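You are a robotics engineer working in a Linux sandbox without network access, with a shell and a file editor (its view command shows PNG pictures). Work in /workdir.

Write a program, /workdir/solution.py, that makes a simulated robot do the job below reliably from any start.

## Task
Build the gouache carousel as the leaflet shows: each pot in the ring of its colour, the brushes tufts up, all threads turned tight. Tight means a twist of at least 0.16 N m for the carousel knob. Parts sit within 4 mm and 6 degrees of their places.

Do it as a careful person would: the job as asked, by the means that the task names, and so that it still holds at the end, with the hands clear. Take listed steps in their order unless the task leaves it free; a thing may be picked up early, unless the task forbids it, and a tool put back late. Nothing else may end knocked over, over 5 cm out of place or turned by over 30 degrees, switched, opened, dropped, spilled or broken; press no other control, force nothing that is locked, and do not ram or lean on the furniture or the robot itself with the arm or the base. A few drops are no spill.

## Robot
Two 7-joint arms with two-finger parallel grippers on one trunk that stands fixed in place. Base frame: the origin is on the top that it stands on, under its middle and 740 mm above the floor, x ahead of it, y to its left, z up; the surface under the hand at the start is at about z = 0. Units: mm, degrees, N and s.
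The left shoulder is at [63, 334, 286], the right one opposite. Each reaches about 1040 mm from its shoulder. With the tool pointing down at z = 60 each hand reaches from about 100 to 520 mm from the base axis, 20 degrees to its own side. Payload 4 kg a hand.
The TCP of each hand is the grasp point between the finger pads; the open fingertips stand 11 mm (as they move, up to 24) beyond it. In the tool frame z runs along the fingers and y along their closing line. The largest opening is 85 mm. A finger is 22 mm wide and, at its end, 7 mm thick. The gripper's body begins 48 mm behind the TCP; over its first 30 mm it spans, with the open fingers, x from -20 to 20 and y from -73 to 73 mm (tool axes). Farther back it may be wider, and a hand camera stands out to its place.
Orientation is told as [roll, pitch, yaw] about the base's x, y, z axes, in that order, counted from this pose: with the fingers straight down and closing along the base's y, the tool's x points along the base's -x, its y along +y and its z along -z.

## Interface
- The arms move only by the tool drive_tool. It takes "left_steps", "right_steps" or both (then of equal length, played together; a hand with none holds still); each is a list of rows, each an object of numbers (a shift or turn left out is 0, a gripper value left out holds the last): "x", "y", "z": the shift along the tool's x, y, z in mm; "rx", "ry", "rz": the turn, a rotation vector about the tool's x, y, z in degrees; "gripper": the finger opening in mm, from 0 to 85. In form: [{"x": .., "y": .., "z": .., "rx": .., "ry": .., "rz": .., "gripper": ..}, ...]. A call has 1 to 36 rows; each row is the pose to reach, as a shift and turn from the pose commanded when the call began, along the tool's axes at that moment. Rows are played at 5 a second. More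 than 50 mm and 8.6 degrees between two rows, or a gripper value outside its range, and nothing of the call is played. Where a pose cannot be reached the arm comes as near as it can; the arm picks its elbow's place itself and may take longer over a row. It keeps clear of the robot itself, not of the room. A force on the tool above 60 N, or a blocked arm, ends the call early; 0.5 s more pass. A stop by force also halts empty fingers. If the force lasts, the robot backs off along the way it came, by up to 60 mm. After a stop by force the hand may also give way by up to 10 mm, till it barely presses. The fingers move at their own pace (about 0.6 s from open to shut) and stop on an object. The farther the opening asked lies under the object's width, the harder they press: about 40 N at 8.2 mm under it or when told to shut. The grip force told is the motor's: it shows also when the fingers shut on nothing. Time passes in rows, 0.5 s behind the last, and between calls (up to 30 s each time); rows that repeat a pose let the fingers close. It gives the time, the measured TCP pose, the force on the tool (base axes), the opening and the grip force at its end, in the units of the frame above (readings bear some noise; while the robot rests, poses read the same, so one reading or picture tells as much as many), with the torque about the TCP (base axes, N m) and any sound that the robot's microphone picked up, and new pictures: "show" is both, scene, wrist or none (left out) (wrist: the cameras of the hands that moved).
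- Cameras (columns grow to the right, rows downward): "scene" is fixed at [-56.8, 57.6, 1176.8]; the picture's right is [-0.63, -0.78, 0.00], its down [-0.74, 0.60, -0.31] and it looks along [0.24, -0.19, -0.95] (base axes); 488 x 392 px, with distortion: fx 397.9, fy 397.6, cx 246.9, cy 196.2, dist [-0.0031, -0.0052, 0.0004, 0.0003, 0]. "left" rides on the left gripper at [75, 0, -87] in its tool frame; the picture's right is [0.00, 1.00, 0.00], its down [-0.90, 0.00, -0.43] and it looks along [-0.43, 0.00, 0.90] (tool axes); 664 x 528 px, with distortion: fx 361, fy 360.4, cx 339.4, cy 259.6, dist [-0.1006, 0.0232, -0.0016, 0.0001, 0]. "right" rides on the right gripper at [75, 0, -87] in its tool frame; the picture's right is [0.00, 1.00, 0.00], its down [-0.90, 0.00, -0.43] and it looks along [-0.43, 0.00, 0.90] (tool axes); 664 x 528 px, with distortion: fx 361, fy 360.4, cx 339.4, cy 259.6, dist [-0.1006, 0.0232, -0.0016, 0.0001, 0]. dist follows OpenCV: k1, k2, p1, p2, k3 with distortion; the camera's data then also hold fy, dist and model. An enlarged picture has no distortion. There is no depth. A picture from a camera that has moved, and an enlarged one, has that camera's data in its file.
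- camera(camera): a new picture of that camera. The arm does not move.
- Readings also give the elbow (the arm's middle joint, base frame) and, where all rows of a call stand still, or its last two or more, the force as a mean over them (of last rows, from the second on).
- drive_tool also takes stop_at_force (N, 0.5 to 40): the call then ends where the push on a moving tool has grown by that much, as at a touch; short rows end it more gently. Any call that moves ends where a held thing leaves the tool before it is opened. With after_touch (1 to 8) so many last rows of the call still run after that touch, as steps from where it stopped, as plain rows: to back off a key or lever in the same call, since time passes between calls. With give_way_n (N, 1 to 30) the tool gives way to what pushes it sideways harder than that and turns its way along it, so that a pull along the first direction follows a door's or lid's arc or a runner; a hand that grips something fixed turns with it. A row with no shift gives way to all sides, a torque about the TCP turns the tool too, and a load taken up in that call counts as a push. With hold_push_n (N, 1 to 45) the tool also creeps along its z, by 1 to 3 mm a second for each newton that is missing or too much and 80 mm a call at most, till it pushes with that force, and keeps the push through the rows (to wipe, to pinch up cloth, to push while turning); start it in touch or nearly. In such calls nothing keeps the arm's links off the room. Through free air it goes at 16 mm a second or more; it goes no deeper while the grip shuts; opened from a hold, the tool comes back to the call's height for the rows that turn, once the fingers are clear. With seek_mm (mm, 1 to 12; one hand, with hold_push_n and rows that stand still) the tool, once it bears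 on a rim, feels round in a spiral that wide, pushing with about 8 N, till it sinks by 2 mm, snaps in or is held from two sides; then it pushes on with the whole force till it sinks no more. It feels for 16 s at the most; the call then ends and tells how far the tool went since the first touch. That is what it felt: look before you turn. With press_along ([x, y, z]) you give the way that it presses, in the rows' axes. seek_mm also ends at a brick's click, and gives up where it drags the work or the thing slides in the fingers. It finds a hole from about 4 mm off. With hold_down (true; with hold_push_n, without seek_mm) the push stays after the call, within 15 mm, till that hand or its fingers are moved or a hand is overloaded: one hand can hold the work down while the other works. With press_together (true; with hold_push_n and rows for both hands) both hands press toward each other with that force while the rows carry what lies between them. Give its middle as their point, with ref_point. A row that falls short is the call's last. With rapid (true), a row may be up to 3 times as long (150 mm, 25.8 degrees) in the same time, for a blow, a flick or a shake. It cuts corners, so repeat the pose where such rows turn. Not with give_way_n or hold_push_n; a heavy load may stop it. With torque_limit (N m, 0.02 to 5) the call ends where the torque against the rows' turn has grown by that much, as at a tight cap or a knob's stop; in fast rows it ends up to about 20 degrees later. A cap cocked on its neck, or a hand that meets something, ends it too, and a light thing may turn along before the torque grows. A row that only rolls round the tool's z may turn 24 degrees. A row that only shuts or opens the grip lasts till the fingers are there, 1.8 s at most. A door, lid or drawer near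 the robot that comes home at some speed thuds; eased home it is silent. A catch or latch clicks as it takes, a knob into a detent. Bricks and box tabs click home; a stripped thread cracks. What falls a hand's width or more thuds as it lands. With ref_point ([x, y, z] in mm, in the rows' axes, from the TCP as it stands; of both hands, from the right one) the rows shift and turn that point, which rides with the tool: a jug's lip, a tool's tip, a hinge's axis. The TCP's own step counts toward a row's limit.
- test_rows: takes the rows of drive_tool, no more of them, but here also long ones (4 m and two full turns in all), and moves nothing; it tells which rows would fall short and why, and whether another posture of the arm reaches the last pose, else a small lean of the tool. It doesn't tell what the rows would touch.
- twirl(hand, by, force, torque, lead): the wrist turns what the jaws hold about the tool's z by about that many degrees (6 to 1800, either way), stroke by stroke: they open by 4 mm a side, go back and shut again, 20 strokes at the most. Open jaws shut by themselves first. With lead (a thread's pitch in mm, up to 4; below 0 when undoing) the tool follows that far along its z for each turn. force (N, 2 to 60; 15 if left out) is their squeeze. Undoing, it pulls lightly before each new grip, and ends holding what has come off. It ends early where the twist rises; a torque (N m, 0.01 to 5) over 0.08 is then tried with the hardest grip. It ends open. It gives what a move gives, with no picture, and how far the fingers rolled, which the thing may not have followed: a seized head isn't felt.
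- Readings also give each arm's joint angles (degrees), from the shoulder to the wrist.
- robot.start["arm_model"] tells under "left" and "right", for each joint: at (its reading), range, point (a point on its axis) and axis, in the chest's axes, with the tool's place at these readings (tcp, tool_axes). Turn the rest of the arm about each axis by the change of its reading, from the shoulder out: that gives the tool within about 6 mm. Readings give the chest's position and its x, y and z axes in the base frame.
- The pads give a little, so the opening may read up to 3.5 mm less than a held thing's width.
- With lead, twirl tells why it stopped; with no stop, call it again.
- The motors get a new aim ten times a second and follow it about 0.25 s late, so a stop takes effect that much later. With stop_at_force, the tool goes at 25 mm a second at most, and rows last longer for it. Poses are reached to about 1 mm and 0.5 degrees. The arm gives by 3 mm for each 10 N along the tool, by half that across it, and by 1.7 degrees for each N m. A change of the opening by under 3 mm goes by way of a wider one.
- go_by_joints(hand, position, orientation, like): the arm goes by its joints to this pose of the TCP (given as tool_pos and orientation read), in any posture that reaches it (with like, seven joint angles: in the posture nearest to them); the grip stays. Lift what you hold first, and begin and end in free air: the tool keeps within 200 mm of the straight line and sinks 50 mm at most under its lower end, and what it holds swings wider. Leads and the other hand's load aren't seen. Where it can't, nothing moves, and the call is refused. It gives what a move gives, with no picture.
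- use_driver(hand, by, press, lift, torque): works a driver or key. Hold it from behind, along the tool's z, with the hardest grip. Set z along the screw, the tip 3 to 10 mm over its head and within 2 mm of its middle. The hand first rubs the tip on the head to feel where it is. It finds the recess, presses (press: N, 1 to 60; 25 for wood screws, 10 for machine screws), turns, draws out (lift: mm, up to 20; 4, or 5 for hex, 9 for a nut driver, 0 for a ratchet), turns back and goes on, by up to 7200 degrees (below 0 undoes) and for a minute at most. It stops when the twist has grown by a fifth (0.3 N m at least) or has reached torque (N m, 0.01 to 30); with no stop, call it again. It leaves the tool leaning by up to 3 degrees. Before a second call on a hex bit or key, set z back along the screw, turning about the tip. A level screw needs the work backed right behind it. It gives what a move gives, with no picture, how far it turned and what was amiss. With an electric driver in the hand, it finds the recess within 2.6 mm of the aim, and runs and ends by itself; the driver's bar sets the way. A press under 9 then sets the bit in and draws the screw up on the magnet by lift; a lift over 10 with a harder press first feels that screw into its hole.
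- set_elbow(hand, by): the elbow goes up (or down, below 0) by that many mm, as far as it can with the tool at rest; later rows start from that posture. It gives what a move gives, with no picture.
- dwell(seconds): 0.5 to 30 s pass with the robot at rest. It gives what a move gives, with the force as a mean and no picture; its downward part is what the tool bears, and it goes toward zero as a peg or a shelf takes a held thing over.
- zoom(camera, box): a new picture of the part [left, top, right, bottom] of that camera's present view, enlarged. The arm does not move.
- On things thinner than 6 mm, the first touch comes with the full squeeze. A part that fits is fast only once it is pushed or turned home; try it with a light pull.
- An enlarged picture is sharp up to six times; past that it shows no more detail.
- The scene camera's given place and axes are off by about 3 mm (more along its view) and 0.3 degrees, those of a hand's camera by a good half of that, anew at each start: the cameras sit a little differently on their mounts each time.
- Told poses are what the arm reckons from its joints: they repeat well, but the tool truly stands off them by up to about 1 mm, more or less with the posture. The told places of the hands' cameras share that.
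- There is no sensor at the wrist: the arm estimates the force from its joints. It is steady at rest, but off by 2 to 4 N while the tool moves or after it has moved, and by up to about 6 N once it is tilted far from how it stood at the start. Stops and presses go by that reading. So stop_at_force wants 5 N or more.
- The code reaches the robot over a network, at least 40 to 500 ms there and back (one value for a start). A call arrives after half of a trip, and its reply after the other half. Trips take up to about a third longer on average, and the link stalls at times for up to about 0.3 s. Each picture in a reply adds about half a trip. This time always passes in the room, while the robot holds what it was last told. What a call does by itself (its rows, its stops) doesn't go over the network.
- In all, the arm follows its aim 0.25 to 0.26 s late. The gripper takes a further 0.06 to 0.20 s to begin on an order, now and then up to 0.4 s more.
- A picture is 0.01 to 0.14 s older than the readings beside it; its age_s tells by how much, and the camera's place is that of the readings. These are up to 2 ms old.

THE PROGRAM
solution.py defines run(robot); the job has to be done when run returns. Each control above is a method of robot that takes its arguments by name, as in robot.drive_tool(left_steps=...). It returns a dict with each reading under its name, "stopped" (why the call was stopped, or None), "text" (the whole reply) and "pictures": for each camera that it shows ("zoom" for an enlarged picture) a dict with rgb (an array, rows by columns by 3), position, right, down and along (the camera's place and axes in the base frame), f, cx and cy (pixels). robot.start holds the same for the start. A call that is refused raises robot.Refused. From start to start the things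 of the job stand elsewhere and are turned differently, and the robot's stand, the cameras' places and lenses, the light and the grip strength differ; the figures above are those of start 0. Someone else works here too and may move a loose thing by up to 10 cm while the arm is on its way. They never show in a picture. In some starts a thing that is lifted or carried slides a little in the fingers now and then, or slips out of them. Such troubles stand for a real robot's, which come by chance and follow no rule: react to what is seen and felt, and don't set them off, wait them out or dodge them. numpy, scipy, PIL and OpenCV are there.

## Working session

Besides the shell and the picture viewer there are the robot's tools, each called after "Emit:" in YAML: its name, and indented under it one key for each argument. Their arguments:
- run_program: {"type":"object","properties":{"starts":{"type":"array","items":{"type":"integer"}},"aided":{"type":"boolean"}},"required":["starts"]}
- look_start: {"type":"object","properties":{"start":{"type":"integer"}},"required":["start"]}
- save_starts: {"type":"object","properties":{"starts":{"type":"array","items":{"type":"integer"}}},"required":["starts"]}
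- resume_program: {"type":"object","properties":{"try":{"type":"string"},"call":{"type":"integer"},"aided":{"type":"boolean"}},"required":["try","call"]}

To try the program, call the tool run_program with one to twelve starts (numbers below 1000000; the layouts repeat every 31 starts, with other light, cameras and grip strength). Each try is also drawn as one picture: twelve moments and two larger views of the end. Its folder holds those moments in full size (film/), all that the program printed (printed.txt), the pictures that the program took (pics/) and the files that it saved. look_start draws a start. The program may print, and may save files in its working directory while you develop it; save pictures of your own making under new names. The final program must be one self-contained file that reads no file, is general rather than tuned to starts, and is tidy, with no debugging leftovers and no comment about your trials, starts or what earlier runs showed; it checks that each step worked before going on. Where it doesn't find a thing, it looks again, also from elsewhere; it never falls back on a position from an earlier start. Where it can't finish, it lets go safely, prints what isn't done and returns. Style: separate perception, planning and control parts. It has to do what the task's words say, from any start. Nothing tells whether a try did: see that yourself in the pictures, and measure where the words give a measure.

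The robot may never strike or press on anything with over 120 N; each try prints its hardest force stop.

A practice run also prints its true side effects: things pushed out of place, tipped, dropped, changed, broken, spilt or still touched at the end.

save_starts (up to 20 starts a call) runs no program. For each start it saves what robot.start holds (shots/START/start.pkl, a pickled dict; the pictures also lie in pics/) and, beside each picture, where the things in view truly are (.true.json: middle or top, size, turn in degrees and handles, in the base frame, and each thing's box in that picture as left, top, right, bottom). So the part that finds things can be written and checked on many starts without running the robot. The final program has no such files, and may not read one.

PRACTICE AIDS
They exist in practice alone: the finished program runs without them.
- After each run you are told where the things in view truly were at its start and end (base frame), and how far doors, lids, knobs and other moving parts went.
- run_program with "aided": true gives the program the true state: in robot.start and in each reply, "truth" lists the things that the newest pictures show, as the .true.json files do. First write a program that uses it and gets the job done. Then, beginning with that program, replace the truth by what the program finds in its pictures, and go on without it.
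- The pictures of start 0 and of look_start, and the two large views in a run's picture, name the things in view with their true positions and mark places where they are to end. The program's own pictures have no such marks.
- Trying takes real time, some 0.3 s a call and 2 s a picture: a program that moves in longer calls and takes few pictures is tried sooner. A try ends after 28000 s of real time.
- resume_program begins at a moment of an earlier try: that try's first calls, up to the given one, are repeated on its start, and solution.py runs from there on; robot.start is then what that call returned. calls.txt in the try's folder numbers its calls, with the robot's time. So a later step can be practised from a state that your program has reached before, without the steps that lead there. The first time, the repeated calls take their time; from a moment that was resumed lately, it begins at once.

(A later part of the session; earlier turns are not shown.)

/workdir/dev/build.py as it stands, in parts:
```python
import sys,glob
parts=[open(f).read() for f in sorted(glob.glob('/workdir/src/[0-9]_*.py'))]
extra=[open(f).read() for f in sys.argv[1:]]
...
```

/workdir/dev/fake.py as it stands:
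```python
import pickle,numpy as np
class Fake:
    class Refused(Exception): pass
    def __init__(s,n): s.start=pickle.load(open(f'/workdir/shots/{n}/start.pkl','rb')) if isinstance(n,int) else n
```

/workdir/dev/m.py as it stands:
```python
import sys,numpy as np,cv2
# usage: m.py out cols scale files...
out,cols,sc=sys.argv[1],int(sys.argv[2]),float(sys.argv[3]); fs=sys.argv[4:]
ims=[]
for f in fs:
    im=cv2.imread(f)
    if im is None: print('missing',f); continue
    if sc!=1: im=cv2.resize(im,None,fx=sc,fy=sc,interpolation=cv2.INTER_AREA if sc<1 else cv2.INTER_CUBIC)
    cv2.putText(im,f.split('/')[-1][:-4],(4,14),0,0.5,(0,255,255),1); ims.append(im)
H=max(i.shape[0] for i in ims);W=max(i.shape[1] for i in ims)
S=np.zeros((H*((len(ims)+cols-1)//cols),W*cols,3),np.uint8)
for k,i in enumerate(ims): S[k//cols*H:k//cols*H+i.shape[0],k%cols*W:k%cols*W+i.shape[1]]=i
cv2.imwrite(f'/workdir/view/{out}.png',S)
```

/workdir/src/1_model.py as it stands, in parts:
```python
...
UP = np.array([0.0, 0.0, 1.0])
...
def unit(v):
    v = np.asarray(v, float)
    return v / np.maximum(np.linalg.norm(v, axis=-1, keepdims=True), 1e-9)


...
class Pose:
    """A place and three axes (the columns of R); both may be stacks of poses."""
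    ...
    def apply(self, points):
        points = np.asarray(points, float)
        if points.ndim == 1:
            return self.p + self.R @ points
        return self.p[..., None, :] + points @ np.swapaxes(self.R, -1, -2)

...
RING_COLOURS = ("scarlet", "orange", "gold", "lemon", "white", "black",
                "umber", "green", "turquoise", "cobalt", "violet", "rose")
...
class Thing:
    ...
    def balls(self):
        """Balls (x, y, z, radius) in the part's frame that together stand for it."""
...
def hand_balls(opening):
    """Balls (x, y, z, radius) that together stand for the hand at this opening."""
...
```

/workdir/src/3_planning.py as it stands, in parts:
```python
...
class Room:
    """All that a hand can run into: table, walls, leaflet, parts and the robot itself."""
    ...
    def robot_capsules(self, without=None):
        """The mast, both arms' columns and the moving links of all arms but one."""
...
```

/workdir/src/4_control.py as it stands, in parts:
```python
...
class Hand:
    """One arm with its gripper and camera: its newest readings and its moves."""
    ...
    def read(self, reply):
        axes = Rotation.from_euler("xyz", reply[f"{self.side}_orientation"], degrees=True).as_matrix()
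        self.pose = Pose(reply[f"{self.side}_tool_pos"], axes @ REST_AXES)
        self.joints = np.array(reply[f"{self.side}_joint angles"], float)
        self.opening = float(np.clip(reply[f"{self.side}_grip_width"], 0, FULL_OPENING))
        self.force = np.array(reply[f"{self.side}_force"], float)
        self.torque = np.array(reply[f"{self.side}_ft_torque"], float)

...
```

Emit:
run_program:
  starts: [3,4,7,10,12,15,18,21,26,29]
  aided: true

```text
start 3: the program ran to its end; ended at 46 s after 21 calls; force stops 0; side effects: none; picture: runs/010_start3/film.png
truly, at the start (base frame, mm): bearing ring middle [184.0, -38.0, 5.0], turned 161.0 degrees; paint wheel middle [480.0, 136.0, 25.0], turned 123.0 degrees; small lemon gouache pot middle [380.0, -416.0, 20.0], turned 76.0 degrees; small gold gouache pot middle [280.0, -431.0, 20.0], turned 117.0 degrees; small orange gouache pot middle [271.0, -591.0, 20.0], turned 178.0 degrees; small scarlet gouache pot middle [157.0, -417.0, 20.0], turned -52.0 degrees; small cobalt gouache pot middle [393.0, -211.0, 20.0], turned 179.0 degrees; small turquoise gouache pot middle [216.0, -282.0, 20.0], turned -33.0 degrees; small green gouache pot middle [284.0, -287.0, 20.0], turned 175.0 degrees; small umber gouache pot middle [158.0, -110.0, 20.0], turned 82.0 degrees; small black gouache pot middle [10.0, -198.0, 20.0], turned -16.0 degrees; small white gouache pot middle [149.0, -303.0, 20.0], turned -10.0 degrees; rinsing cup middle [450.0, -592.0, 20.0], turned -93.0 degrees; rinsing cup middle [333.0, -347.0, 20.0], turned 9.0 degrees; gouache brush middle [71.0, 143.0, 16.0], turned 12.0 degrees; gouache brush middle [108.0, 151.0, 16.0], turned 12.0 degrees
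truly, at the end (base frame, mm): bearing ring middle [184.0, -38.0, 5.0], turned 161.0 degrees; paint wheel middle [480.0, 136.0, 25.0], turned 123.0 degrees; small lemon gouache pot middle [380.0, -416.0, 20.0], turned 76.0 degrees; small gold gouache pot middle [280.0, -431.0, 20.0], turned 117.0 degrees; small orange gouache pot middle [271.0, -591.0, 20.0], turned 178.0 degrees; small scarlet gouache pot middle [157.0, -417.0, 20.0], turned -52.0 degrees; small rose gouache pot middle [27.0, -422.0, 20.0], turned 82.0 degrees; small violet gouache pot middle [89.0, -474.0, 20.0], turned -78.0 degrees; small cobalt gouache pot middle [393.0, -211.0, 20.0], turned 179.0 degrees; small turquoise gouache pot middle [216.0, -282.0, 20.0], turned -33.0 degrees; small green gouache pot middle [284.0, -287.0, 20.0], turned 175.0 degrees; small umber gouache pot middle [158.0, -110.0, 20.0], turned 82.0 degrees; small black gouache pot middle [10.0, -198.0, 20.0], turned -16.0 degrees; small white gouache pot middle [149.0, -303.0, 20.0], turned -10.0 degrees; rinsing cup middle [450.0, -592.0, 20.0], turned -93.0 degrees; rinsing cup middle [333.0, -347.0, 20.0], turned 9.0 degrees

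start 4: the program ran to its end; ended at 43 s after 22 calls; force stops 0; side effects: none; picture: runs/010_start4/film.png
truly, at the start (base frame, mm): bearing ring middle [194.0, 252.0, 5.0], turned 129.0 degrees; paint wheel middle [535.0, 564.0, 25.0], turned -103.0 degrees; small lemon gouache pot middle [329.0, -37.0, 20.0], turned 85.0 degrees; small gold gouache pot middle [484.0, -128.0, 20.0], turned 17.0 degrees; small orange gouache pot middle [468.0, 9.0, 20.0], turned 10.0 degrees; small scarlet gouache pot middle [379.0, 27.0, 20.0], turned 30.0 degrees; small rose gouache pot middle [94.0, -87.0, 20.0], turned 172.0 degrees; small violet gouache pot middle [175.0, -200.0, 20.0], turned -24.0 degrees; small cobalt gouache pot middle [384.0, -137.0, 20.0], turned -140.0 degrees; small turquoise gouache pot middle [155.0, -296.0, 20.0], turned 27.0 degrees; small green gouache pot middle [160.0, 89.0, 20.0], turned 177.0 degrees; small umber gouache pot middle [247.0, -44.0, 20.0], turned -80.0 degrees; small black gouache pot middle [469.0, 85.0, 20.0], turned -99.0 degrees; small white gouache pot middle [261.0, -132.0, 20.0], turned -96.0 degrees; rinsing cup middle [472.0, 272.0, 20.0], turned 159.0 degrees; rinsing cup middle [384.0, -278.0, 20.0], turned 150.0 degrees
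truly, at the end (base frame, mm): bearing ring middle [194.0, 252.0, 5.0], turned 129.0 degrees; paint wheel middle [535.0, 564.0, 25.0], turned -103.0 degrees; small lemon gouache pot middle [329.0, -37.0, 20.0], turned 85.0 degrees; small gold gouache pot middle [484.0, -128.0, 20.0], turned 17.0 degrees; small orange gouache pot middle [468.0, 9.0, 20.0], turned 10.0 degrees; small scarlet gouache pot middle [379.0, 27.0, 20.0], turned 30.0 degrees; small rose gouache pot middle [94.0, -87.0, 20.0], turned 172.0 degrees; small violet gouache pot middle [175.0, -200.0, 20.0], turned -24.0 degrees; small cobalt gouache pot middle [384.0, -137.0, 20.0], turned -140.0 degrees; small turquoise gouache pot middle [155.0, -296.0, 20.0], turned 27.0 degrees; small green gouache pot middle [160.0, 89.0, 20.0], turned 177.0 degrees; small umber gouache pot middle [247.0, -44.0, 20.0], turned -80.0 degrees; small black gouache pot middle [469.0, 85.0, 20.0], turned -99.0 degrees; small white gouache pot middle [261.0, -132.0, 20.0], turned -96.0 degrees; rinsing cup middle [472.0, 272.0, 20.0], turned 159.0 degrees; rinsing cup middle [384.0, -278.0, 20.0], turned 150.0 degrees

start 7: the program ran to its end; ended at 43 s after 22 calls; force stops 0; side effects: none; picture: runs/010_start7/film.png
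truly, at the start (base frame, mm): bearing ring middle [149.0, 244.0, 5.0], turned -60.0 degrees; paint wheel middle [514.0, 427.0, 25.0], turned -144.0 degrees; small lemon gouache pot middle [399.0, -133.0, 20.0], turned 77.0 degrees; small gold gouache pot middle [137.0, -216.0, 20.0], turned 107.0 degrees; small orange gouache pot middle [278.0, -116.0, 20.0], turned -77.0 degrees; small scarlet gouache pot middle [222.0, 159.0, 20.0], turned -179.0 degrees; small rose gouache pot middle [447.0, -80.0, 20.0], turned -177.0 degrees; small violet gouache pot middle [175.0, -88.0, 20.0], turned -85.0 degrees; small cobalt gouache pot middle [200.0, 82.0, 20.0], turned -8.0 degrees; small turquoise gouache pot middle [227.0, -364.0, 20.0], turned -110.0 degrees; small green gouache pot middle [354.0, -222.0, 20.0], turned 131.0 degrees; small umber gouache pot middle [444.0, 12.0, 20.0], turned -98.0 degrees; small black gouache pot middle [70.0, -203.0, 20.0], turned 112.0 degrees; small white gouache pot middle [322.0, -25.0, 20.0], turned 172.0 degrees; rinsing cup middle [260.0, -229.0, 20.0], turned -7.0 degrees; rinsing cup middle [502.0, -335.0, 20.0], turned 25.0 degrees
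truly, at the end (base frame, mm): bearing ring middle [149.0, 244.0, 5.0], turned -60.0 degrees; paint wheel middle [514.0, 427.0, 25.0], turned -144.0 degrees; small lemon gouache pot middle [399.0, -133.0, 20.0], turned 77.0 degrees; small gold gouache pot middle [137.0, -216.0, 20.0], turned 107.0 degrees; small orange gouache pot middle [278.0, -116.0, 20.0], turned -77.0 degrees; small scarlet gouache pot middle [222.0, 159.0, 20.0], turned -179.0 degrees; small rose gouache pot middle [447.0, -80.0, 20.0], turned -177.0 degrees; small violet gouache pot middle [175.0, -88.0, 20.0], turned -85.0 degrees; small cobalt gouache pot middle [200.0, 82.0, 20.0], turned -8.0 degrees; small turquoise gouache pot middle [227.0, -364.0, 20.0], turned -110.0 degrees; small green gouache pot middle [354.0, -222.0, 20.0], turned 131.0 degrees; small umber gouache pot middle [444.0, 12.0, 20.0], turned -98.0 degrees; small black gouache pot middle [70.0, -203.0, 20.0], turned 112.0 degrees; small white gouache pot middle [322.0, -25.0, 20.0], turned 172.0 degrees; rinsing cup middle [260.0, -229.0, 20.0], turned -7.0 degrees; rinsing cup middle [502.0, -335.0, 20.0], turned 25.0 degrees

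start 10: the program ran to its end; ended at 50 s after 21 calls; force stops 0; side effects: none; picture: runs/010_start10/film.png
truly, at the start (base frame, mm): bearing ring middle [118.0, 114.0, 5.0], turned -138.0 degrees; paint wheel middle [519.0, 301.0, 25.0], turned -62.0 degrees; small lemon gouache pot middle [371.0, -264.0, 20.0], turned 4.0 degrees; small gold gouache pot middle [59.0, -131.0, 20.0], turned -17.0 degrees; small orange gouache pot middle [459.0, -254.0, 20.0], turned 18.0 degrees; small scarlet gouache pot middle [233.0, 108.0, 20.0], turned 100.0 degrees; small rose gouache pot middle [172.0, -235.0, 20.0], turned 168.0 degrees; small cobalt gouache pot middle [458.0, -27.0, 20.0], turned -87.0 degrees; small turquoise gouache pot middle [397.0, -505.0, 20.0], turned 115.0 degrees; small green gouache pot middle [336.0, -442.0, 20.0], turned 161.0 degrees; small umber gouache pot middle [309.0, -142.0, 20.0], turned -35.0 degrees; small black gouache pot middle [146.0, -108.0, 20.0], turned -134.0 degrees; small white gouache pot middle [265.0, -432.0, 20.0], turned 84.0 degrees; rinsing cup middle [232.0, -305.0, 20.0], turned 7.0 degrees; rinsing cup middle [198.0, -37.0, 20.0], turned 159.0 degrees; gouache brush middle [180.0, 312.0, 16.0], turned 20.0 degrees
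truly, at the end (base frame, mm): bearing ring middle [118.0, 114.0, 5.0], turned -138.0 degrees; paint wheel middle [519.0, 301.0, 25.0], turned -62.0 degrees; small lemon gouache pot middle [371.0, -264.0, 20.0], turned 4.0 degrees; small gold gouache pot middle [59.0, -131.0, 20.0], turned -17.0 degrees; small orange gouache pot middle [459.0, -254.0, 20.0], turned 18.0 degrees; small scarlet gouache pot middle [233.0, 108.0, 20.0], turned 100.0 degrees; small rose gouache pot middle [172.0, -235.0, 20.0], turned 168.0 degrees; small violet gouache pot middle [85.0, -444.0, 20.0], turned -147.0 degrees; small cobalt gouache pot middle [458.0, -27.0, 20.0], turned -87.0 degrees; small turquoise gouache pot middle [397.0, -505.0, 20.0], turned 115.0 degrees; small green gouache pot middle [336.0, -442.0, 20.0], turned 161.0 degrees; small umber gouache pot middle [309.0, -142.0, 20.0], turned -35.0 degrees; small black gouache pot middle [146.0, -108.0, 20.0], turned -134.0 degrees; small white gouache pot middle [265.0, -432.0, 20.0], turned 84.0 degrees; rinsing cup middle [232.0, -305.0, 20.0], turned 7.0 degrees; rinsing cup middle [198.0, -37.0, 20.0], turned 159.0 degrees

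start 12: the program ran to its end; ended at 51 s after 21 calls; force stops 0; side effects: none; picture: runs/010_start12/film.png
truly, at the start (base frame, mm): bearing ring middle [192.0, 143.0, 5.0], turned 16.0 degrees; paint wheel middle [451.0, 264.0, 25.0], turned 174.0 degrees; small lemon gouache pot middle [464.0, -444.0, 20.0], turned -73.0 degrees; small gold gouache pot middle [131.0, -264.0, 20.0], turned -168.0 degrees; small orange gouache pot middle [479.0, -72.0, 20.0], turned -145.0 degrees; small scarlet gouache pot middle [23.0, -228.0, 20.0], turned -121.0 degrees; small rose gouache pot middle [72.0, -112.0, 20.0], turned 77.0 degrees; small violet gouache pot middle [316.0, -191.0, 20.0], turned -120.0 degrees; small cobalt gouache pot middle [349.0, -399.0, 20.0], turned 116.0 degrees; small turquoise gouache pot middle [461.0, -194.0, 20.0], turned 146.0 degrees; small green gouache pot middle [238.0, -271.0, 20.0], turned 144.0 degrees; small umber gouache pot middle [148.0, -180.0, 20.0], turned -180.0 degrees; small black gouache pot middle [152.0, -61.0, 20.0], turned -50.0 degrees; small white gouache pot middle [247.0, -369.0, 20.0], turned 49.0 degrees; rinsing cup middle [313.0, -289.0, 20.0], turned 58.0 degrees; rinsing cup middle [485.0, -363.0, 20.0], turned 73.0 degrees
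truly, at the end (base frame, mm): bearing ring middle [192.0, 143.0, 5.0], turned 16.0 degrees; paint wheel middle [451.0, 264.0, 25.0], turned 174.0 degrees; small lemon gouache pot middle [464.0, -444.0, 20.0], turned -73.0 degrees; small gold gouache pot middle [131.0, -264.0, 20.0], turned -168.0 degrees; small orange gouache pot middle [479.0, -72.0, 20.0], turned -145.0 degrees; small scarlet gouache pot middle [23.0, -228.0, 20.0], turned -121.0 degrees; small rose gouache pot middle [72.0, -112.0, 20.0], turned 77.0 degrees; small violet gouache pot middle [316.0, -191.0, 20.0], turned -120.0 degrees; small cobalt gouache pot middle [349.0, -399.0, 20.0], turned 116.0 degrees; small turquoise gouache pot middle [461.0, -194.0, 20.0], turned 146.0 degrees; small green gouache pot middle [238.0, -271.0, 20.0], turned 144.0 degrees; small umber gouache pot middle [148.0, -180.0, 20.0], turned -180.0 degrees; small black gouache pot middle [152.0, -61.0, 20.0], turned -50.0 degrees; small white gouache pot middle [247.0, -369.0, 20.0], turned 49.0 degrees; rinsing cup middle [313.0, -289.0, 20.0], turned 58.0 degrees; rinsing cup middle [485.0, -363.0, 20.0], turned 73.0 degrees

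start 15: the program ran to its end; ended at 43 s after 21 calls; force stops 0; side effects: none; picture: runs/010_start15/film.png
truly, at the start (base frame, mm): bearing ring middle [409.0, 222.0, 5.0], turned 94.0 degrees; paint wheel middle [520.0, 471.0, 25.0], turned 23.0 degrees; small lemon gouache pot middle [427.0, -35.0, 20.0], turned 146.0 degrees; small gold gouache pot middle [457.0, -225.0, 20.0], turned 100.0 degrees; small orange gouache pot middle [264.0, -208.0, 20.0], turned 122.0 degrees; small scarlet gouache pot middle [340.0, -129.0, 20.0], turned -156.0 degrees; small rose gouache pot middle [159.0, 31.0, 20.0], turned -22.0 degrees; small violet gouache pot middle [208.0, -339.0, 20.0], turned -77.0 degrees; small cobalt gouache pot middle [324.0, -237.0, 20.0], turned -105.0 degrees; small green gouache pot middle [15.0, -88.0, 20.0], turned -74.0 degrees; small umber gouache pot middle [353.0, -342.0, 20.0], turned 106.0 degrees; small black gouache pot middle [302.0, -71.0, 20.0], turned -100.0 degrees; small white gouache pot middle [85.0, -107.0, 20.0], turned -151.0 degrees; rinsing cup middle [451.0, -129.0, 20.0], turned -116.0 degrees; rinsing cup middle [455.0, -361.0, 20.0], turned -105.0 degrees; gouache brush middle [169.0, 365.0, 16.0], turned -13.0 degrees
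truly, at the end (base frame, mm): bearing ring middle [409.0, 222.0, 5.0], turned 94.0 degrees; paint wheel middle [520.0, 471.0, 25.0], turned 23.0 degrees; small lemon gouache pot middle [427.0, -35.0, 20.0], turned 146.0 degrees; small gold gouache pot middle [457.0, -225.0, 20.0], turned 100.0 degrees; small orange gouache pot middle [264.0, -208.0, 20.0], turned 122.0 degrees; small scarlet gouache pot middle [340.0, -129.0, 20.0], turned -156.0 degrees; small rose gouache pot middle [159.0, 31.0, 20.0], turned -22.0 degrees; small violet gouache pot middle [208.0, -339.0, 20.0], turned -77.0 degrees; small cobalt gouache pot middle [324.0, -237.0, 20.0], turned -105.0 degrees; small turquoise gouache pot middle [101.0, -241.0, 20.0], turned -119.0 degrees; small green gouache pot middle [15.0, -88.0, 20.0], turned -74.0 degrees; small umber gouache pot middle [353.0, -342.0, 20.0], turned 106.0 degrees; small black gouache pot middle [302.0, -71.0, 20.0], turned -100.0 degrees; small white gouache pot middle [85.0, -107.0, 20.0], turned -151.0 degrees; rinsing cup middle [451.0, -129.0, 20.0], turned -116.0 degrees; rinsing cup middle [455.0, -361.0, 20.0], turned -105.0 degrees

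start 18: the program ran to its end; ended at 46 s after 22 calls; force stops 0; side effects: none; picture: runs/010_start18/film.png
truly, at the start (base frame, mm): bearing ring middle [94.0, 141.0, 5.0], turned -119.0 degrees; paint wheel middle [501.0, 410.0, 25.0], turned 107.0 degrees; small gold gouache pot middle [399.0, -440.0, 20.0], turned -170.0 degrees; small orange gouache pot middle [425.0, -262.0, 20.0], turned -105.0 degrees; small scarlet gouache pot middle [407.0, -191.0, 20.0], turned 73.0 degrees; small rose gouache pot middle [520.0, -370.0, 20.0], turned 17.0 degrees; small violet gouache pot middle [243.0, -363.0, 20.0], turned -3.0 degrees; small cobalt gouache pot middle [142.0, 49.0, 20.0], turned 110.0 degrees; small turquoise gouache pot middle [473.0, -47.0, 20.0], turned -154.0 degrees; small green gouache pot middle [446.0, -328.0, 20.0], turned -10.0 degrees; small umber gouache pot middle [211.0, -243.0, 20.0], turned -98.0 degrees; small black gouache pot middle [196.0, 137.0, 20.0], turned -177.0 degrees; small white gouache pot middle [234.0, -71.0, 20.0], turned -86.0 degrees; rinsing cup middle [401.0, 202.0, 20.0], turned 80.0 degrees; rinsing cup middle [394.0, -73.0, 20.0], turned 26.0 degrees; gouache brush middle [176.0, 272.0, 16.0], turned -3.0 degrees
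truly, at the end (base frame, mm): bearing ring middle [94.0, 141.0, 5.0], turned -119.0 degrees; paint wheel middle [501.0, 410.0, 25.0], turned 107.0 degrees; small lemon gouache pot middle [145.0, -108.0, 20.0], turned -120.0 degrees; small gold gouache pot middle [399.0, -440.0, 20.0], turned -170.0 degrees; small orange gouache pot middle [425.0, -262.0, 20.0], turned -105.0 degrees; small scarlet gouache pot middle [407.0, -191.0, 20.0], turned 73.0 degrees; small rose gouache pot middle [520.0, -370.0, 20.0], turned 17.0 degrees; small violet gouache pot middle [243.0, -363.0, 20.0], turned -3.0 degrees; small cobalt gouache pot middle [142.0, 49.0, 20.0], turned 110.0 degrees; small turquoise gouache pot middle [473.0, -47.0, 20.0], turned -154.0 degrees; small green gouache pot middle [446.0, -328.0, 20.0], turned -10.0 degrees; small umber gouache pot middle [211.0, -243.0, 20.0], turned -98.0 degrees; small black gouache pot middle [196.0, 137.0, 20.0], turned -177.0 degrees; small white gouache pot middle [234.0, -71.0, 20.0], turned -86.0 degrees; rinsing cup middle [401.0, 202.0, 20.0], turned 80.0 degrees; rinsing cup middle [394.0, -73.0, 20.0], turned 26.0 degrees

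start 21: the program ran to its end; ended at 43 s after 21 calls; force stops 0; side effects: none; picture: runs/010_start21/film.png
truly, at the start (base frame, mm): bearing ring middle [27.0, 178.0, 5.0], turned -110.0 degrees; paint wheel middle [522.0, 396.0, 25.0], turned -6.0 degrees; small lemon gouache pot middle [111.0, -199.0, 20.0], turned 102.0 degrees; small gold gouache pot middle [291.0, -166.0, 20.0], turned 58.0 degrees; small orange gouache pot middle [218.0, 11.0, 20.0], turned 38.0 degrees; small scarlet gouache pot middle [483.0, -84.0, 20.0], turned -92.0 degrees; small rose gouache pot middle [386.0, -406.0, 20.0], turned 82.0 degrees; small violet gouache pot middle [109.0, 55.0, 20.0], turned 149.0 degrees; small cobalt gouache pot middle [524.0, -372.0, 20.0], turned 148.0 degrees; small turquoise gouache pot middle [148.0, -103.0, 20.0], turned -104.0 degrees; small green gouache pot middle [377.0, -154.0, 20.0], turned -19.0 degrees; small umber gouache pot middle [461.0, 125.0, 20.0], turned 67.0 degrees; small black gouache pot middle [410.0, -84.0, 20.0], turned 54.0 degrees; small white gouache pot middle [348.0, -92.0, 20.0], turned 172.0 degrees; rinsing cup middle [261.0, -92.0, 20.0], turned -11.0 degrees; rinsing cup middle [352.0, -251.0, 20.0], turned 106.0 degrees
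truly, at the end (base frame, mm): bearing ring middle [27.0, 178.0, 5.0], turned -110.0 degrees; paint wheel middle [522.0, 396.0, 25.0], turned -6.0 degrees; small lemon gouache pot middle [111.0, -199.0, 20.0], turned 102.0 degrees; small gold gouache pot middle [291.0, -166.0, 20.0], turned 58.0 degrees; small orange gouache pot middle [218.0, 11.0, 20.0], turned 38.0 degrees; small scarlet gouache pot middle [483.0, -84.0, 20.0], turned -92.0 degrees; small rose gouache pot middle [386.0, -406.0, 20.0], turned 82.0 degrees; small violet gouache pot middle [109.0, 55.0, 20.0], turned 149.0 degrees; small cobalt gouache pot middle [524.0, -372.0, 20.0], turned 148.0 degrees; small turquoise gouache pot middle [148.0, -103.0, 20.0], turned -104.0 degrees; small green gouache pot middle [377.0, -154.0, 20.0], turned -19.0 degrees; small umber gouache pot middle [461.0, 125.0, 20.0], turned 67.0 degrees; small black gouache pot middle [410.0, -84.0, 20.0], turned 54.0 degrees; small white gouache pot middle [348.0, -92.0, 20.0], turned 172.0 degrees; rinsing cup middle [261.0, -92.0, 20.0], turned -11.0 degrees; rinsing cup middle [352.0, -251.0, 20.0], turned 106.0 degrees

start 26: the program ran to its end; ended at 45 s after 22 calls; force stops 0; side effects: none; picture: runs/010_start26/film.png
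truly, at the start (base frame, mm): bearing ring middle [168.0, 321.0, 5.0], turned 46.0 degrees; paint wheel middle [486.0, 557.0, 25.0], turned 28.0 degrees; small lemon gouache pot middle [390.0, 45.0, 20.0], turned -17.0 degrees; small gold gouache pot middle [288.0, 11.0, 20.0], turned -92.0 degrees; small orange gouache pot middle [452.0, -172.0, 20.0], turned 18.0 degrees; small scarlet gouache pot middle [146.0, 157.0, 20.0], turned 89.0 degrees; small rose gouache pot middle [55.0, -118.0, 20.0], turned 99.0 degrees; small violet gouache pot middle [451.0, 237.0, 20.0], turned 63.0 degrees; small cobalt gouache pot middle [360.0, -14.0, 20.0], turned 21.0 degrees; small turquoise gouache pot middle [319.0, -93.0, 20.0], turned 144.0 degrees; small green gouache pot middle [221.0, -170.0, 20.0], turned 8.0 degrees; small umber gouache pot middle [382.0, -276.0, 20.0], turned -49.0 degrees; small black gouache pot middle [84.0, 113.0, 20.0], turned -34.0 degrees; small white gouache pot middle [363.0, -182.0, 20.0], turned 53.0 degrees; rinsing cup middle [462.0, 147.0, 20.0], turned 69.0 degrees; rinsing cup middle [184.0, 0.0, 20.0], turned 33.0 degrees
truly, at the end (base frame, mm): bearing ring middle [168.0, 321.0, 5.0], turned 46.0 degrees; paint wheel middle [486.0, 557.0, 25.0], turned 28.0 degrees; small lemon gouache pot middle [390.0, 45.0, 20.0], turned -17.0 degrees; small gold gouache pot middle [288.0, 11.0, 20.0], turned -92.0 degrees; small orange gouache pot middle [452.0, -172.0, 20.0], turned 18.0 degrees; small scarlet gouache pot middle [146.0, 157.0, 20.0], turned 89.0 degrees; small rose gouache pot middle [55.0, -118.0, 20.0], turned 99.0 degrees; small violet gouache pot middle [451.0, 237.0, 20.0], turned 63.0 degrees; small cobalt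 gouache pot middle [360.0, -14.0, 20.0], turned 21.0 degrees; small turquoise gouache pot middle [319.0, -93.0, 20.0], turned 144.0 degrees; small green gouache pot middle [221.0, -170.0, 20.0], turned 8.0 degrees; small umber gouache pot middle [382.0, -276.0, 20.0], turned -49.0 degrees; small black gouache pot middle [84.0, 113.0, 20.0], turned -34.0 degrees; small white gouache pot middle [363.0, -182.0, 20.0], turned 53.0 degrees; rinsing cup middle [462.0, 147.0, 20.0], turned 69.0 degrees; rinsing cup middle [184.0, 0.0, 20.0], turned 33.0 degrees

start 29: the program ran to its end; ended at 45 s after 21 calls; force stops 0; side effects: none; picture: runs/010_start29/film.png
truly, at the start (base frame, mm): bearing ring middle [460.0, 162.0, 5.0], turned 61.0 degrees; paint wheel middle [489.0, 547.0, 25.0], turned -119.0 degrees; small lemon gouache pot middle [292.0, -65.0, 20.0], turned -13.0 degrees; small gold gouache pot middle [383.0, 71.0, 20.0], turned -6.0 degrees; small orange gouache pot middle [470.0, -212.0, 20.0], turned 46.0 degrees; small scarlet gouache pot middle [340.0, -252.0, 20.0], turned -35.0 degrees; small rose gouache pot middle [325.0, 33.0, 20.0], turned -62.0 degrees; small violet gouache pot middle [412.0, 8.0, 20.0], turned 25.0 degrees; small cobalt gouache pot middle [485.0, -67.0, 20.0], turned 48.0 degrees; small turquoise gouache pot middle [428.0, -66.0, 20.0], turned -92.0 degrees; small green gouache pot middle [227.0, -50.0, 20.0], turned 111.0 degrees; small umber gouache pot middle [242.0, 25.0, 20.0], turned 35.0 degrees; small black gouache pot middle [61.0, 151.0, 20.0], turned -142.0 degrees; small white gouache pot middle [132.0, -33.0, 20.0], turned -79.0 degrees; rinsing cup middle [539.0, -237.0, 20.0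], turned 21.0 degrees; rinsing cup middle [384.0, -139.0, 20.0], turned 54.0 degrees
truly, at the end (base frame, mm): bearing ring middle [460.0, 162.0, 5.0], turned 61.0 degrees; paint wheel middle [489.0, 547.0, 25.0], turned -119.0 degrees; small lemon gouache pot middle [292.0, -65.0, 20.0], turned -13.0 degrees; small gold gouache pot middle [383.0, 71.0, 20.0], turned -6.0 degrees; small orange gouache pot middle [470.0, -212.0, 20.0], turned 46.0 degrees; small scarlet gouache pot middle [340.0, -252.0, 20.0], turned -35.0 degrees; small rose gouache pot middle [325.0, 33.0, 20.0], turned -62.0 degrees; small violet gouache pot middle [412.0, 8.0, 20.0], turned 25.0 degrees; small cobalt gouache pot middle [485.0, -67.0, 20.0], turned 48.0 degrees; small turquoise gouache pot middle [428.0, -66.0, 20.0], turned -92.0 degrees; small green gouache pot middle [227.0, -50.0, 20.0], turned 111.0 degrees; small umber gouache pot middle [242.0, 25.0, 20.0], turned 35.0 degrees; small black gouache pot middle [61.0, 151.0, 20.0], turned -142.0 degrees; small white gouache pot middle [132.0, -33.0, 20.0], turned -79.0 degrees; rinsing cup middle [539.0, -237.0, 20.0], turned 21.0 degrees; rinsing cup middle [384.0, -139.0, 20.0], turned 54.0 degrees
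```

```bash
cd /workdir && python3 dev/m.py a 4 0.72 $(for s in 3 4 7 10 12 15 18 21 26 29; do ls runs/010_start$s/pics/*_right.png | grep -v 000_ | sed -n 4p; done) $(for s in 4 26; do ls runs/010_start$s/pics/*_left.png | grep -v 000_ | sed -n 2p; done); python3 - <<'E'
import pickle
d=pickle.load(open('/workdir/runs/010_start3/survey.pkl','rb'))
print(d['start'].keys()); s=d['shots'][0]; print(s['pic'].keys()); print([ (t['name'],t['centre']) for t in s['truth']]); print(len(s['truth']))
print({k:v for k,v in s['pic'].items() if k!='rgb'})
for s in d['shots']: print(len(s['truth']), [t['name'][:12] for t in s['truth'] if 'pot' not in t['name']])
E
```

```text
dict_keys(['stopped', 'text', 't', 'left_tool_pos', 'left_orientation', 'left_force', 'left_ft_torque', 'left_grip_width', 'left_grip_force', 'left_joint angles', 'left_elbow', 'right_tool_pos', 'right_orientation', 'right_force', 'right_ft_torque', 'right_grip_width', 'right_grip_force', 'right_joint angles', 'right_elbow', 'chest position', 'chest axes', 'truth', 'pictures', 'arm_model'])
dict_keys(['position', 'right', 'down', 'along', 'f', 'cx', 'cy', 'fy', 'dist', 'model', 'age_s', 'rgb'])
[('bearing ring', [184.0, -38.0, 5.0]), ('paint wheel', [480.0, 136.0, 25.0]), ('small lemon gouache pot', [380.0, -416.0, 20.0]), ('small gold gouache pot', [280.0, -431.0, 20.0]), ('small orange gouache pot', [271.0, -591.0, 20.0]), ('small scarlet gouache pot', [157.0, -417.0, 20.0]), ('small cobalt gouache pot', [393.0, -211.0, 20.0]), ('small turquoise gouache pot', [216.0, -282.0, 20.0]), ('small green gouache pot', [284.0, -287.0, 20.0]), ('small umber gouache pot', [158.0, -110.0, 20.0]), ('small black gouache pot', [10.0, -198.0, 20.0]), ('small white gouache pot', [149.0, -303.0, 20.0]), ('rinsing cup', [450.0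, -592.0, 20.0]), ('rinsing cup', [333.0, -347.0, 20.0]), ('gouache brush', [71.0, 143.0, 16.0]), ('gouache brush', [108.0, 151.0, 16.0])]
16
{'position': array([485.4, 365.2, 425.9]), 'right': array([ 0.087 , -0.9962, -0.0035]), 'down': array([-0.8295, -0.0744,  0.5534]), 'along': array([-0.5516, -0.0453, -0.8329]), 'f': 361.0, 'cx': 339.4, 'cy': 259.6, 'fy': 360.4, 'dist': array([-1.006e-01,  2.320e-02, -1.600e-03,  1.000e-04,  0.000e+00]), 'model': 'radial', 'age_s': 0.048}
16 ['bearing ring', 'paint wheel', 'rinsing cup', 'rinsing cup', 'gouache brus', 'gouache brus']
16 ['bearing ring', 'paint wheel', 'rinsing cup', 'rinsing cup', 'gouache brus', 'gouache brus']
16 ['bearing ring', 'paint wheel', 'rinsing cup', 'rinsing cup']
16 ['bearing ring', 'paint wheel', 'rinsing cup', 'rinsing cup']
16 ['bearing ring', 'paint wheel', 'rinsing cup', 'rinsing cup', 'gouache brus', 'gouache brus']
16 ['bearing ring', 'paint wheel', 'rinsing cup', 'rinsing cup', 'gouache brus', 'gouache brus']
16 ['bearing ring', 'paint wheel', 'rinsing cup', 'rinsing cup', 'gouache brus']
16 ['bearing ring', 'paint wheel', 'rinsing cup', 'rinsing cup', 'gouache brus']
16 ['bearing ring', 'paint wheel', 'rinsing cup', 'rinsing cup', 'gouache brus']
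```

View /workdir/view/a.png

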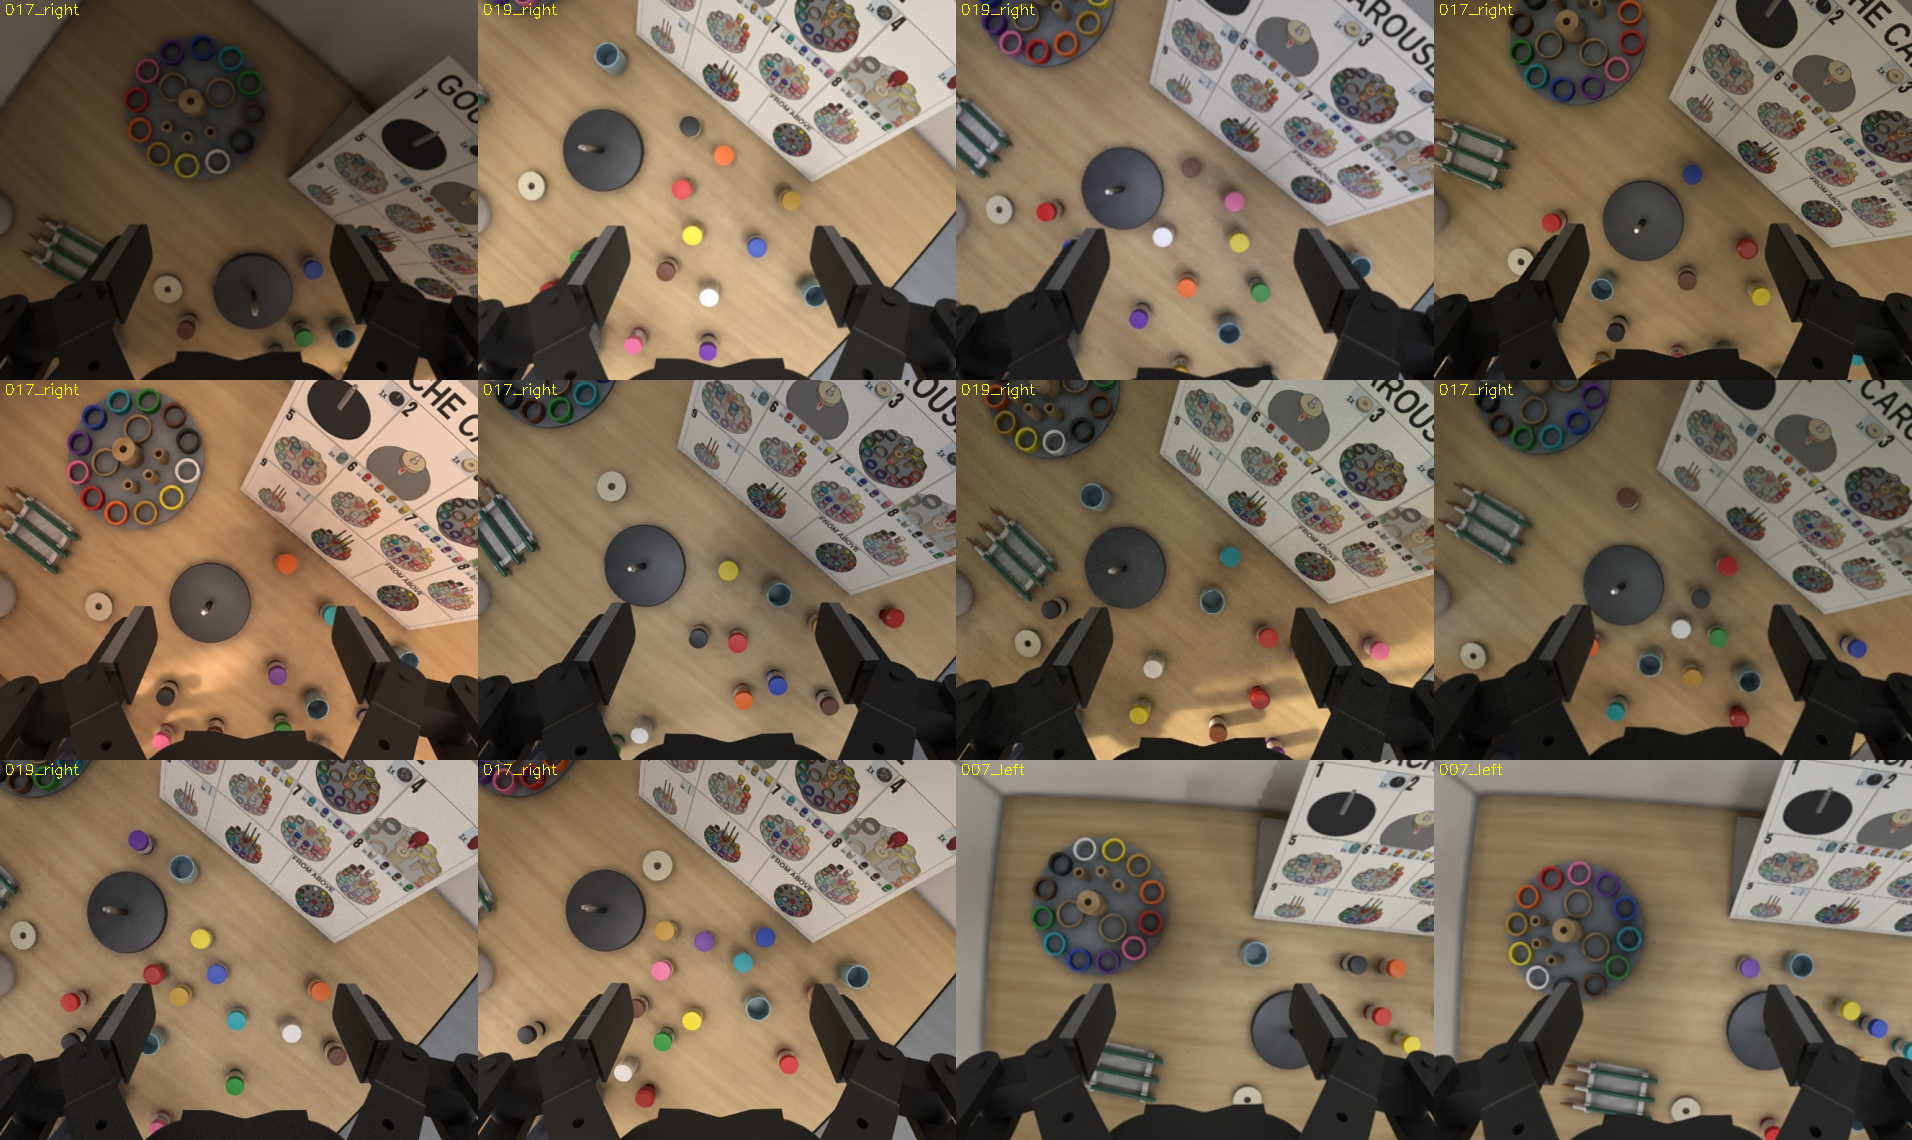

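```bash
cd /workdir && cat > src/2_perception.py <<'E'
# =============================================================================
# Perception
# =============================================================================


class View:
    """One picture with its camera, and the pixels that the robot itself covers."""

    def __init__(self, picture, mount, blockers):
        axes = np.column_stack([picture["right"], picture["down"], picture["along"]])
        self.told = Pose(picture["position"], Rotation.from_matrix(axes).as_matrix())
        self.pose = self.told @ mount
        self.focal = np.array([picture["f"], picture.get("fy", picture["f"])])
        self.centre = np.array([picture["cx"], picture["cy"]])
        self.dist = np.array(picture.get("dist", np.zeros(5)), float)
        self.rgb = cv2.GaussianBlur(np.asarray(picture["rgb"], np.float32), (0, 0), 0.7)
        self.tone = np.log(self.rgb + 0.25 * np.median(self.rgb) + 4)
        self.size = np.array(self.rgb.shape[1::-1])
        grid = np.stack(np.meshgrid(*(np.arange(1.5, n, 4) for n in self.size)), -1)
        self.coarse_rays = self.rays(grid)
        self.clear = np.ones(grid.shape[:2], bool)
        self.cover(blockers)

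    def cover(self, balls):
        """Marks the pixels in which these balls (x, y, z, radius) lie as hidden."""
        to = balls[:, :3] - self.pose.p
        tangent2 = (to ** 2).sum(1) - balls[:, 3] ** 2
        ahead = (to @ self.pose.axis > 0) & (tangent2 > 400)
        cones = (to[ahead] / np.sqrt(tangent2[ahead, None])).astype(np.float32)
        self.clear &= (self.coarse_rays.astype(np.float32) @ cones.T).max(-1, initial=0) < 1

    def rays(self, pixels):
        lens = np.array([[self.focal[0], 0, self.centre[0]], [0, self.focal[1], self.centre[1]], [0, 0, 1]])
        flat = cv2.undistortPoints(np.reshape(pixels, (-1, 1, 2)).astype(float), lens, self.dist)
        flat = flat.reshape(np.shape(pixels))
        return unit(np.concatenate([flat, np.ones_like(flat[..., :1])], -1)) @ self.pose.R.T

    def project(self, points, pose=None):
        """Pixels of the points; those behind or far beside the camera land outside the picture."""
        pose = pose or self.pose
        local = (points - pose.p) @ pose.R
        x, y = (local[..., i] / np.maximum(local[..., 2], 1.0) for i in (0, 1))
        r2 = np.minimum(x * x + y * y, 3.0)
        k1, k2, p1, p2, k3 = self.dist
        gain = 1 + r2 * (k1 + r2 * (k2 + r2 * k3))
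        bent = np.stack([x * gain + 2 * p1 * x * y + p2 * (r2 + 2 * x * x),
                         y * gain + 2 * p2 * x * y + p1 * (r2 + 2 * y * y)], -1)
        return np.where(((local[..., 2] > 1) & (r2 < 3))[..., None], bent * self.focal + self.centre, -999.0)

    def shows(self, pixels):
        inside = ((pixels > 1) & (pixels < self.size - 2)).all(-1)
        column, row = (np.clip(pixels[..., i], 0, self.size[i] - 1).astype(int) // 4 for i in (0, 1))
        return inside & self.clear[row, column]

    def sample(self, image, pixels):
        maps = np.reshape(pixels, (-1, pixels.shape[-2], 2)).astype(np.float32)
        return cv2.remap(image, maps, None, cv2.INTER_LINEAR, borderMode=cv2.BORDER_REPLICATE).reshape(
            pixels.shape[:-1] + image.shape[2:])

    def colours(self, points):
        """The colours at those of the points that the picture shows."""
        pixels = self.project(np.reshape(points, (-1, 3)))
        return self.sample(self.rgb, pixels)[self.shows(pixels)]


class Sheet:
    """A level grid over the table, on which pictures are laid out as seen from straight above."""

    def __init__(self, low, high, step):
        self.step = step
        self.xs, self.ys = (np.arange(a, b, step) for a, b in zip(low, high))
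        self.points = np.stack([*np.meshgrid(self.xs, self.ys, indexing="ij"),
                                np.zeros((len(self.xs), len(self.ys)))], -1).astype(np.float32)

    def lay(self, view, image, level):
        """The image on the plane at that level, and where the picture shows the plane."""
        pixels = view.project(self.points + level * UP)
        return view.sample(image, pixels), view.shows(pixels)

    def peaks(self, score, least, apart):
        """Places (x, y, 0) and values of the score's local maxima, best first."""
        width = 2 * int(apart / self.step) + 1
        top = (score >= cv2.dilate(score, np.ones((width, width), np.uint8))) & (score > least)
        order = np.argsort(-score[top])
        return self.points[top][order].astype(float), score[top][order]


def steepness(view, points):
    """How much a view counts at these points: less from afar and at a slant."""
    to = view.pose.p - points
    distance = np.linalg.norm(to, axis=-1)
    return (np.maximum(to[..., 2], 0) / distance) ** 4 * 300 / np.maximum(distance, 200)


def roundness(views, sheet, level, radius):
    """For each cell, the share of a circle round it that runs along edges in the pictures."""
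    reach = int(radius / sheet.step) + 4
    offset = np.arange(-reach, reach + 1)[:, None] + 1j * np.arange(-reach, reach + 1)
    ring = np.exp(-0.5 * ((np.abs(offset) - radius / sheet.step) / 0.7) ** 2)
    ring /= ring.sum()
    phase = np.exp(2j * np.angle(offset))
    total, weight = 0.0, 0.02
    for view in views:
        tone, shown = sheet.lay(view, view.tone, level)
        shown = cv2.erode(shown.astype(np.float32), np.ones((3, 3)))
        gx, gy = (cv2.Sobel(tone, cv2.CV_32F, *order) / 8 for order in ((0, 1), (1, 0)))
        xx, yy, xy = ((a * b).sum(-1) for a, b in ((gx, gx), (gy, gy), (gx, gy)))
        gain = shown / (xx + yy + 0.04 ** 2)
        along = sum(cv2.filter2D(field * gain, -1, ring * part, borderType=cv2.BORDER_CONSTANT)
                    for field, part in ((xx - yy, phase.real), (2 * xy, phase.imag)))
        share = cv2.filter2D(shown, -1, ring, borderType=cv2.BORDER_CONSTANT)
        counts = steepness(view, sheet.points + level * UP) * np.clip(2.5 * share - 1.5, 0, 1)
        total = total + counts * along / np.maximum(share, 0.5)
        weight = weight + counts
    return (total / weight).astype(np.float32)
E
cat > dev/load.py <<'E'
import glob,pickle,sys,time
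for f in sorted(glob.glob('/workdir/src/[0-9]_*.py')): exec(compile(open(f).read(),f,'exec'))
exec(open('/workdir/dev/fake.py').read())
np.set_printoptions(precision=2,suppress=True,linewidth=170)
SURVEYS=sorted(glob.glob('/workdir/runs/009_*/survey.pkl')+glob.glob('/workdir/runs/010_*/survey.pkl'),key=lambda f:int(f.split('start')[1].split('/')[0]))
def cap2balls(caps):
    out=[]
    for c in caps:
        a,b,r=np.array(c[:3]),np.array(c[3:6]),c[6]
        out+=[(*p,r) for p in np.linspace(a,b,2+int(2*np.linalg.norm(b-a)/r))]
    return np.array(out)
def survey(f):
    d=pickle.load(open(f,'rb')); r=Fake(d['start']); L,R=Hand(r,'left'),Hand(r,'right'); room=Room([L,R],[]); views=[]; truth={}
    for s in d['shots']:
        L.joints,R.joints=s['q']; h=L if s['side']=='left' else R; P=Pose(*s['pose'])
        hb=hand_balls(85.); own=np.c_[P.apply(hb[:,:3]),hb[:,3]+2]
        own=own[(hb[:,2]>-100)&(hb[:,0]<45)]
        v=View(s['pic'],Pose(np.zeros(3)),np.vstack([own,cap2balls(room.robot_capsules(without=h))])); v.side=s['side']; views.append(v)
        for t in s['truth']:
            n=t['name'].replace('small ','').replace(' gouache pot','')
            truth[(n,tuple(t['centre']))]=t
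    return views,[(n,np.array(c),t) for (n,c),t in truth.items()],room
def save(name,ims,cols=None,scale=1):
    ims=[np.clip(i,0,255).astype(np.uint8) for i in ims]; ims=[np.dstack([i]*3) if i.ndim==2 else i for i in ims]
    if scale!=1: ims=[cv2.resize(i,None,fx=scale,fy=scale,interpolation=cv2.INTER_AREA if scale<1 else cv2.INTER_CUBIC) for i in ims]
    cols=cols or len(ims); H=max(i.shape[0] for i in ims);W=max(i.shape[1] for i in ims)
    S=np.zeros((H*((len(ims)+cols-1)//cols),W*cols,3),np.uint8)
    for k,i in enumerate(ims): S[k//cols*H:k//cols*H+i.shape[0],k%cols*W:k%cols*W+i.shape[1]]=i
    cv2.imwrite(f'/workdir/view/{name}.png',S[...,::-1])
E
cat > dev/t1.py <<'E'
exec(open('/workdir/dev/load.py').read())
views,truth,room=survey(SURVEYS[1])
ims=[v.rgb*(0.5+0.5*cv2.resize(v.clear.astype(np.float32),tuple(v.size),interpolation=0))[...,None]+ (1-cv2.resize(v.clear.astype(np.float32),tuple(v.size),interpolation=0))[...,None]*[60,0,0] for v in views]
save('a',[ims[i] for i in (0,3,6,7)],2,0.8)
sh=Sheet((-80,-750),(760,850),2.0)
for f in SURVEYS:
    views,truth,room=survey(f); t=time.time()
    S=roundness(views,sh,40,17); P,V=sh.peaks(S,0.15,20)
    tp=np.array([c for n,c,_ in truth if n in RING_COLOURS]); nm=[n for n,c,_ in truth if n in RING_COLOURS]
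    D=np.linalg.norm(P[:,None,:2]-tp[None,:,:2],axis=2); k=D.argmin(0)
    print(f.split('/')[-2],round(time.time()-t,1),'min',[(nm[i],V[k[i]].round(2)) for i in np.argsort(V[k])[:2]],'maxerr',D.min(0).max().round(1),'others',V[D.min(1)>8][:9])
E
python3 dev/t1.py
```

```text
009_start1 1.5 min [('umber', np.float32(0.69)), ('green', np.float32(0.71))] maxerr 4.0 others [0.82 0.8  0.68 0.66 0.64 0.63 0.62 0.6  0.52]
010_start3 1.5 min [('umber', np.float32(0.6)), ('rose', np.float32(0.65))] maxerr 7.2 others [0.87 0.84 0.73 0.65 0.65 0.64 0.64 0.63 0.6 ]
010_start4 1.6 min [('umber', np.float32(0.68)), ('gold', np.float32(0.69))] maxerr 3.6 others [0.88 0.86 0.85 0.82 0.82 0.82 0.82 0.82 0.8 ]
010_start7 1.4 min [('umber', np.float32(0.65)), ('gold', np.float32(0.68))] maxerr 3.0 others [0.84 0.8  0.79 0.78 0.77 0.76 0.76 0.75 0.73]
010_start10 1.3 min [('violet', np.float32(0.63)), ('gold', np.float32(0.66))] maxerr 5.1 others [0.83 0.79 0.69 0.68 0.64 0.62 0.6  0.59 0.57]
010_start12 1.4 min [('rose', np.float32(0.64)), ('umber', np.float32(0.65))] maxerr 2.8 others [0.79 0.78 0.75 0.71 0.67 0.65 0.59 0.56 0.56]
010_start15 1.3 min [('turquoise', np.float32(0.62)), ('green', np.float32(0.64))] maxerr 4.2 others [0.89 0.88 0.88 0.86 0.85 0.76 0.73 0.73 0.72]
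010_start18 1.3 min [('umber', np.float32(0.71)), ('rose', np.float32(0.72))] maxerr 3.2 others [0.88 0.85 0.83 0.82 0.79 0.74 0.74 0.72 0.72]
010_start21 1.1 min [('gold', np.float32(0.67)), ('umber', np.float32(0.7))] maxerr 3.2 others [0.87 0.84 0.81 0.78 0.73 0.73 0.7  0.69 0.69]
010_start26 1.1 min [('rose', np.float32(0.69)), ('gold', np.float32(0.71))] maxerr 2.2 others [0.87 0.87 0.86 0.85 0.83 0.82 0.81 0.8  0.79]
010_start29 1.1 min [('gold', np.float32(0.7)), ('black', np.float32(0.74))] maxerr 3.2 others [0.85 0.85 0.85 0.84 0.84 0.82 0.8  0.8  0.8 ]
```

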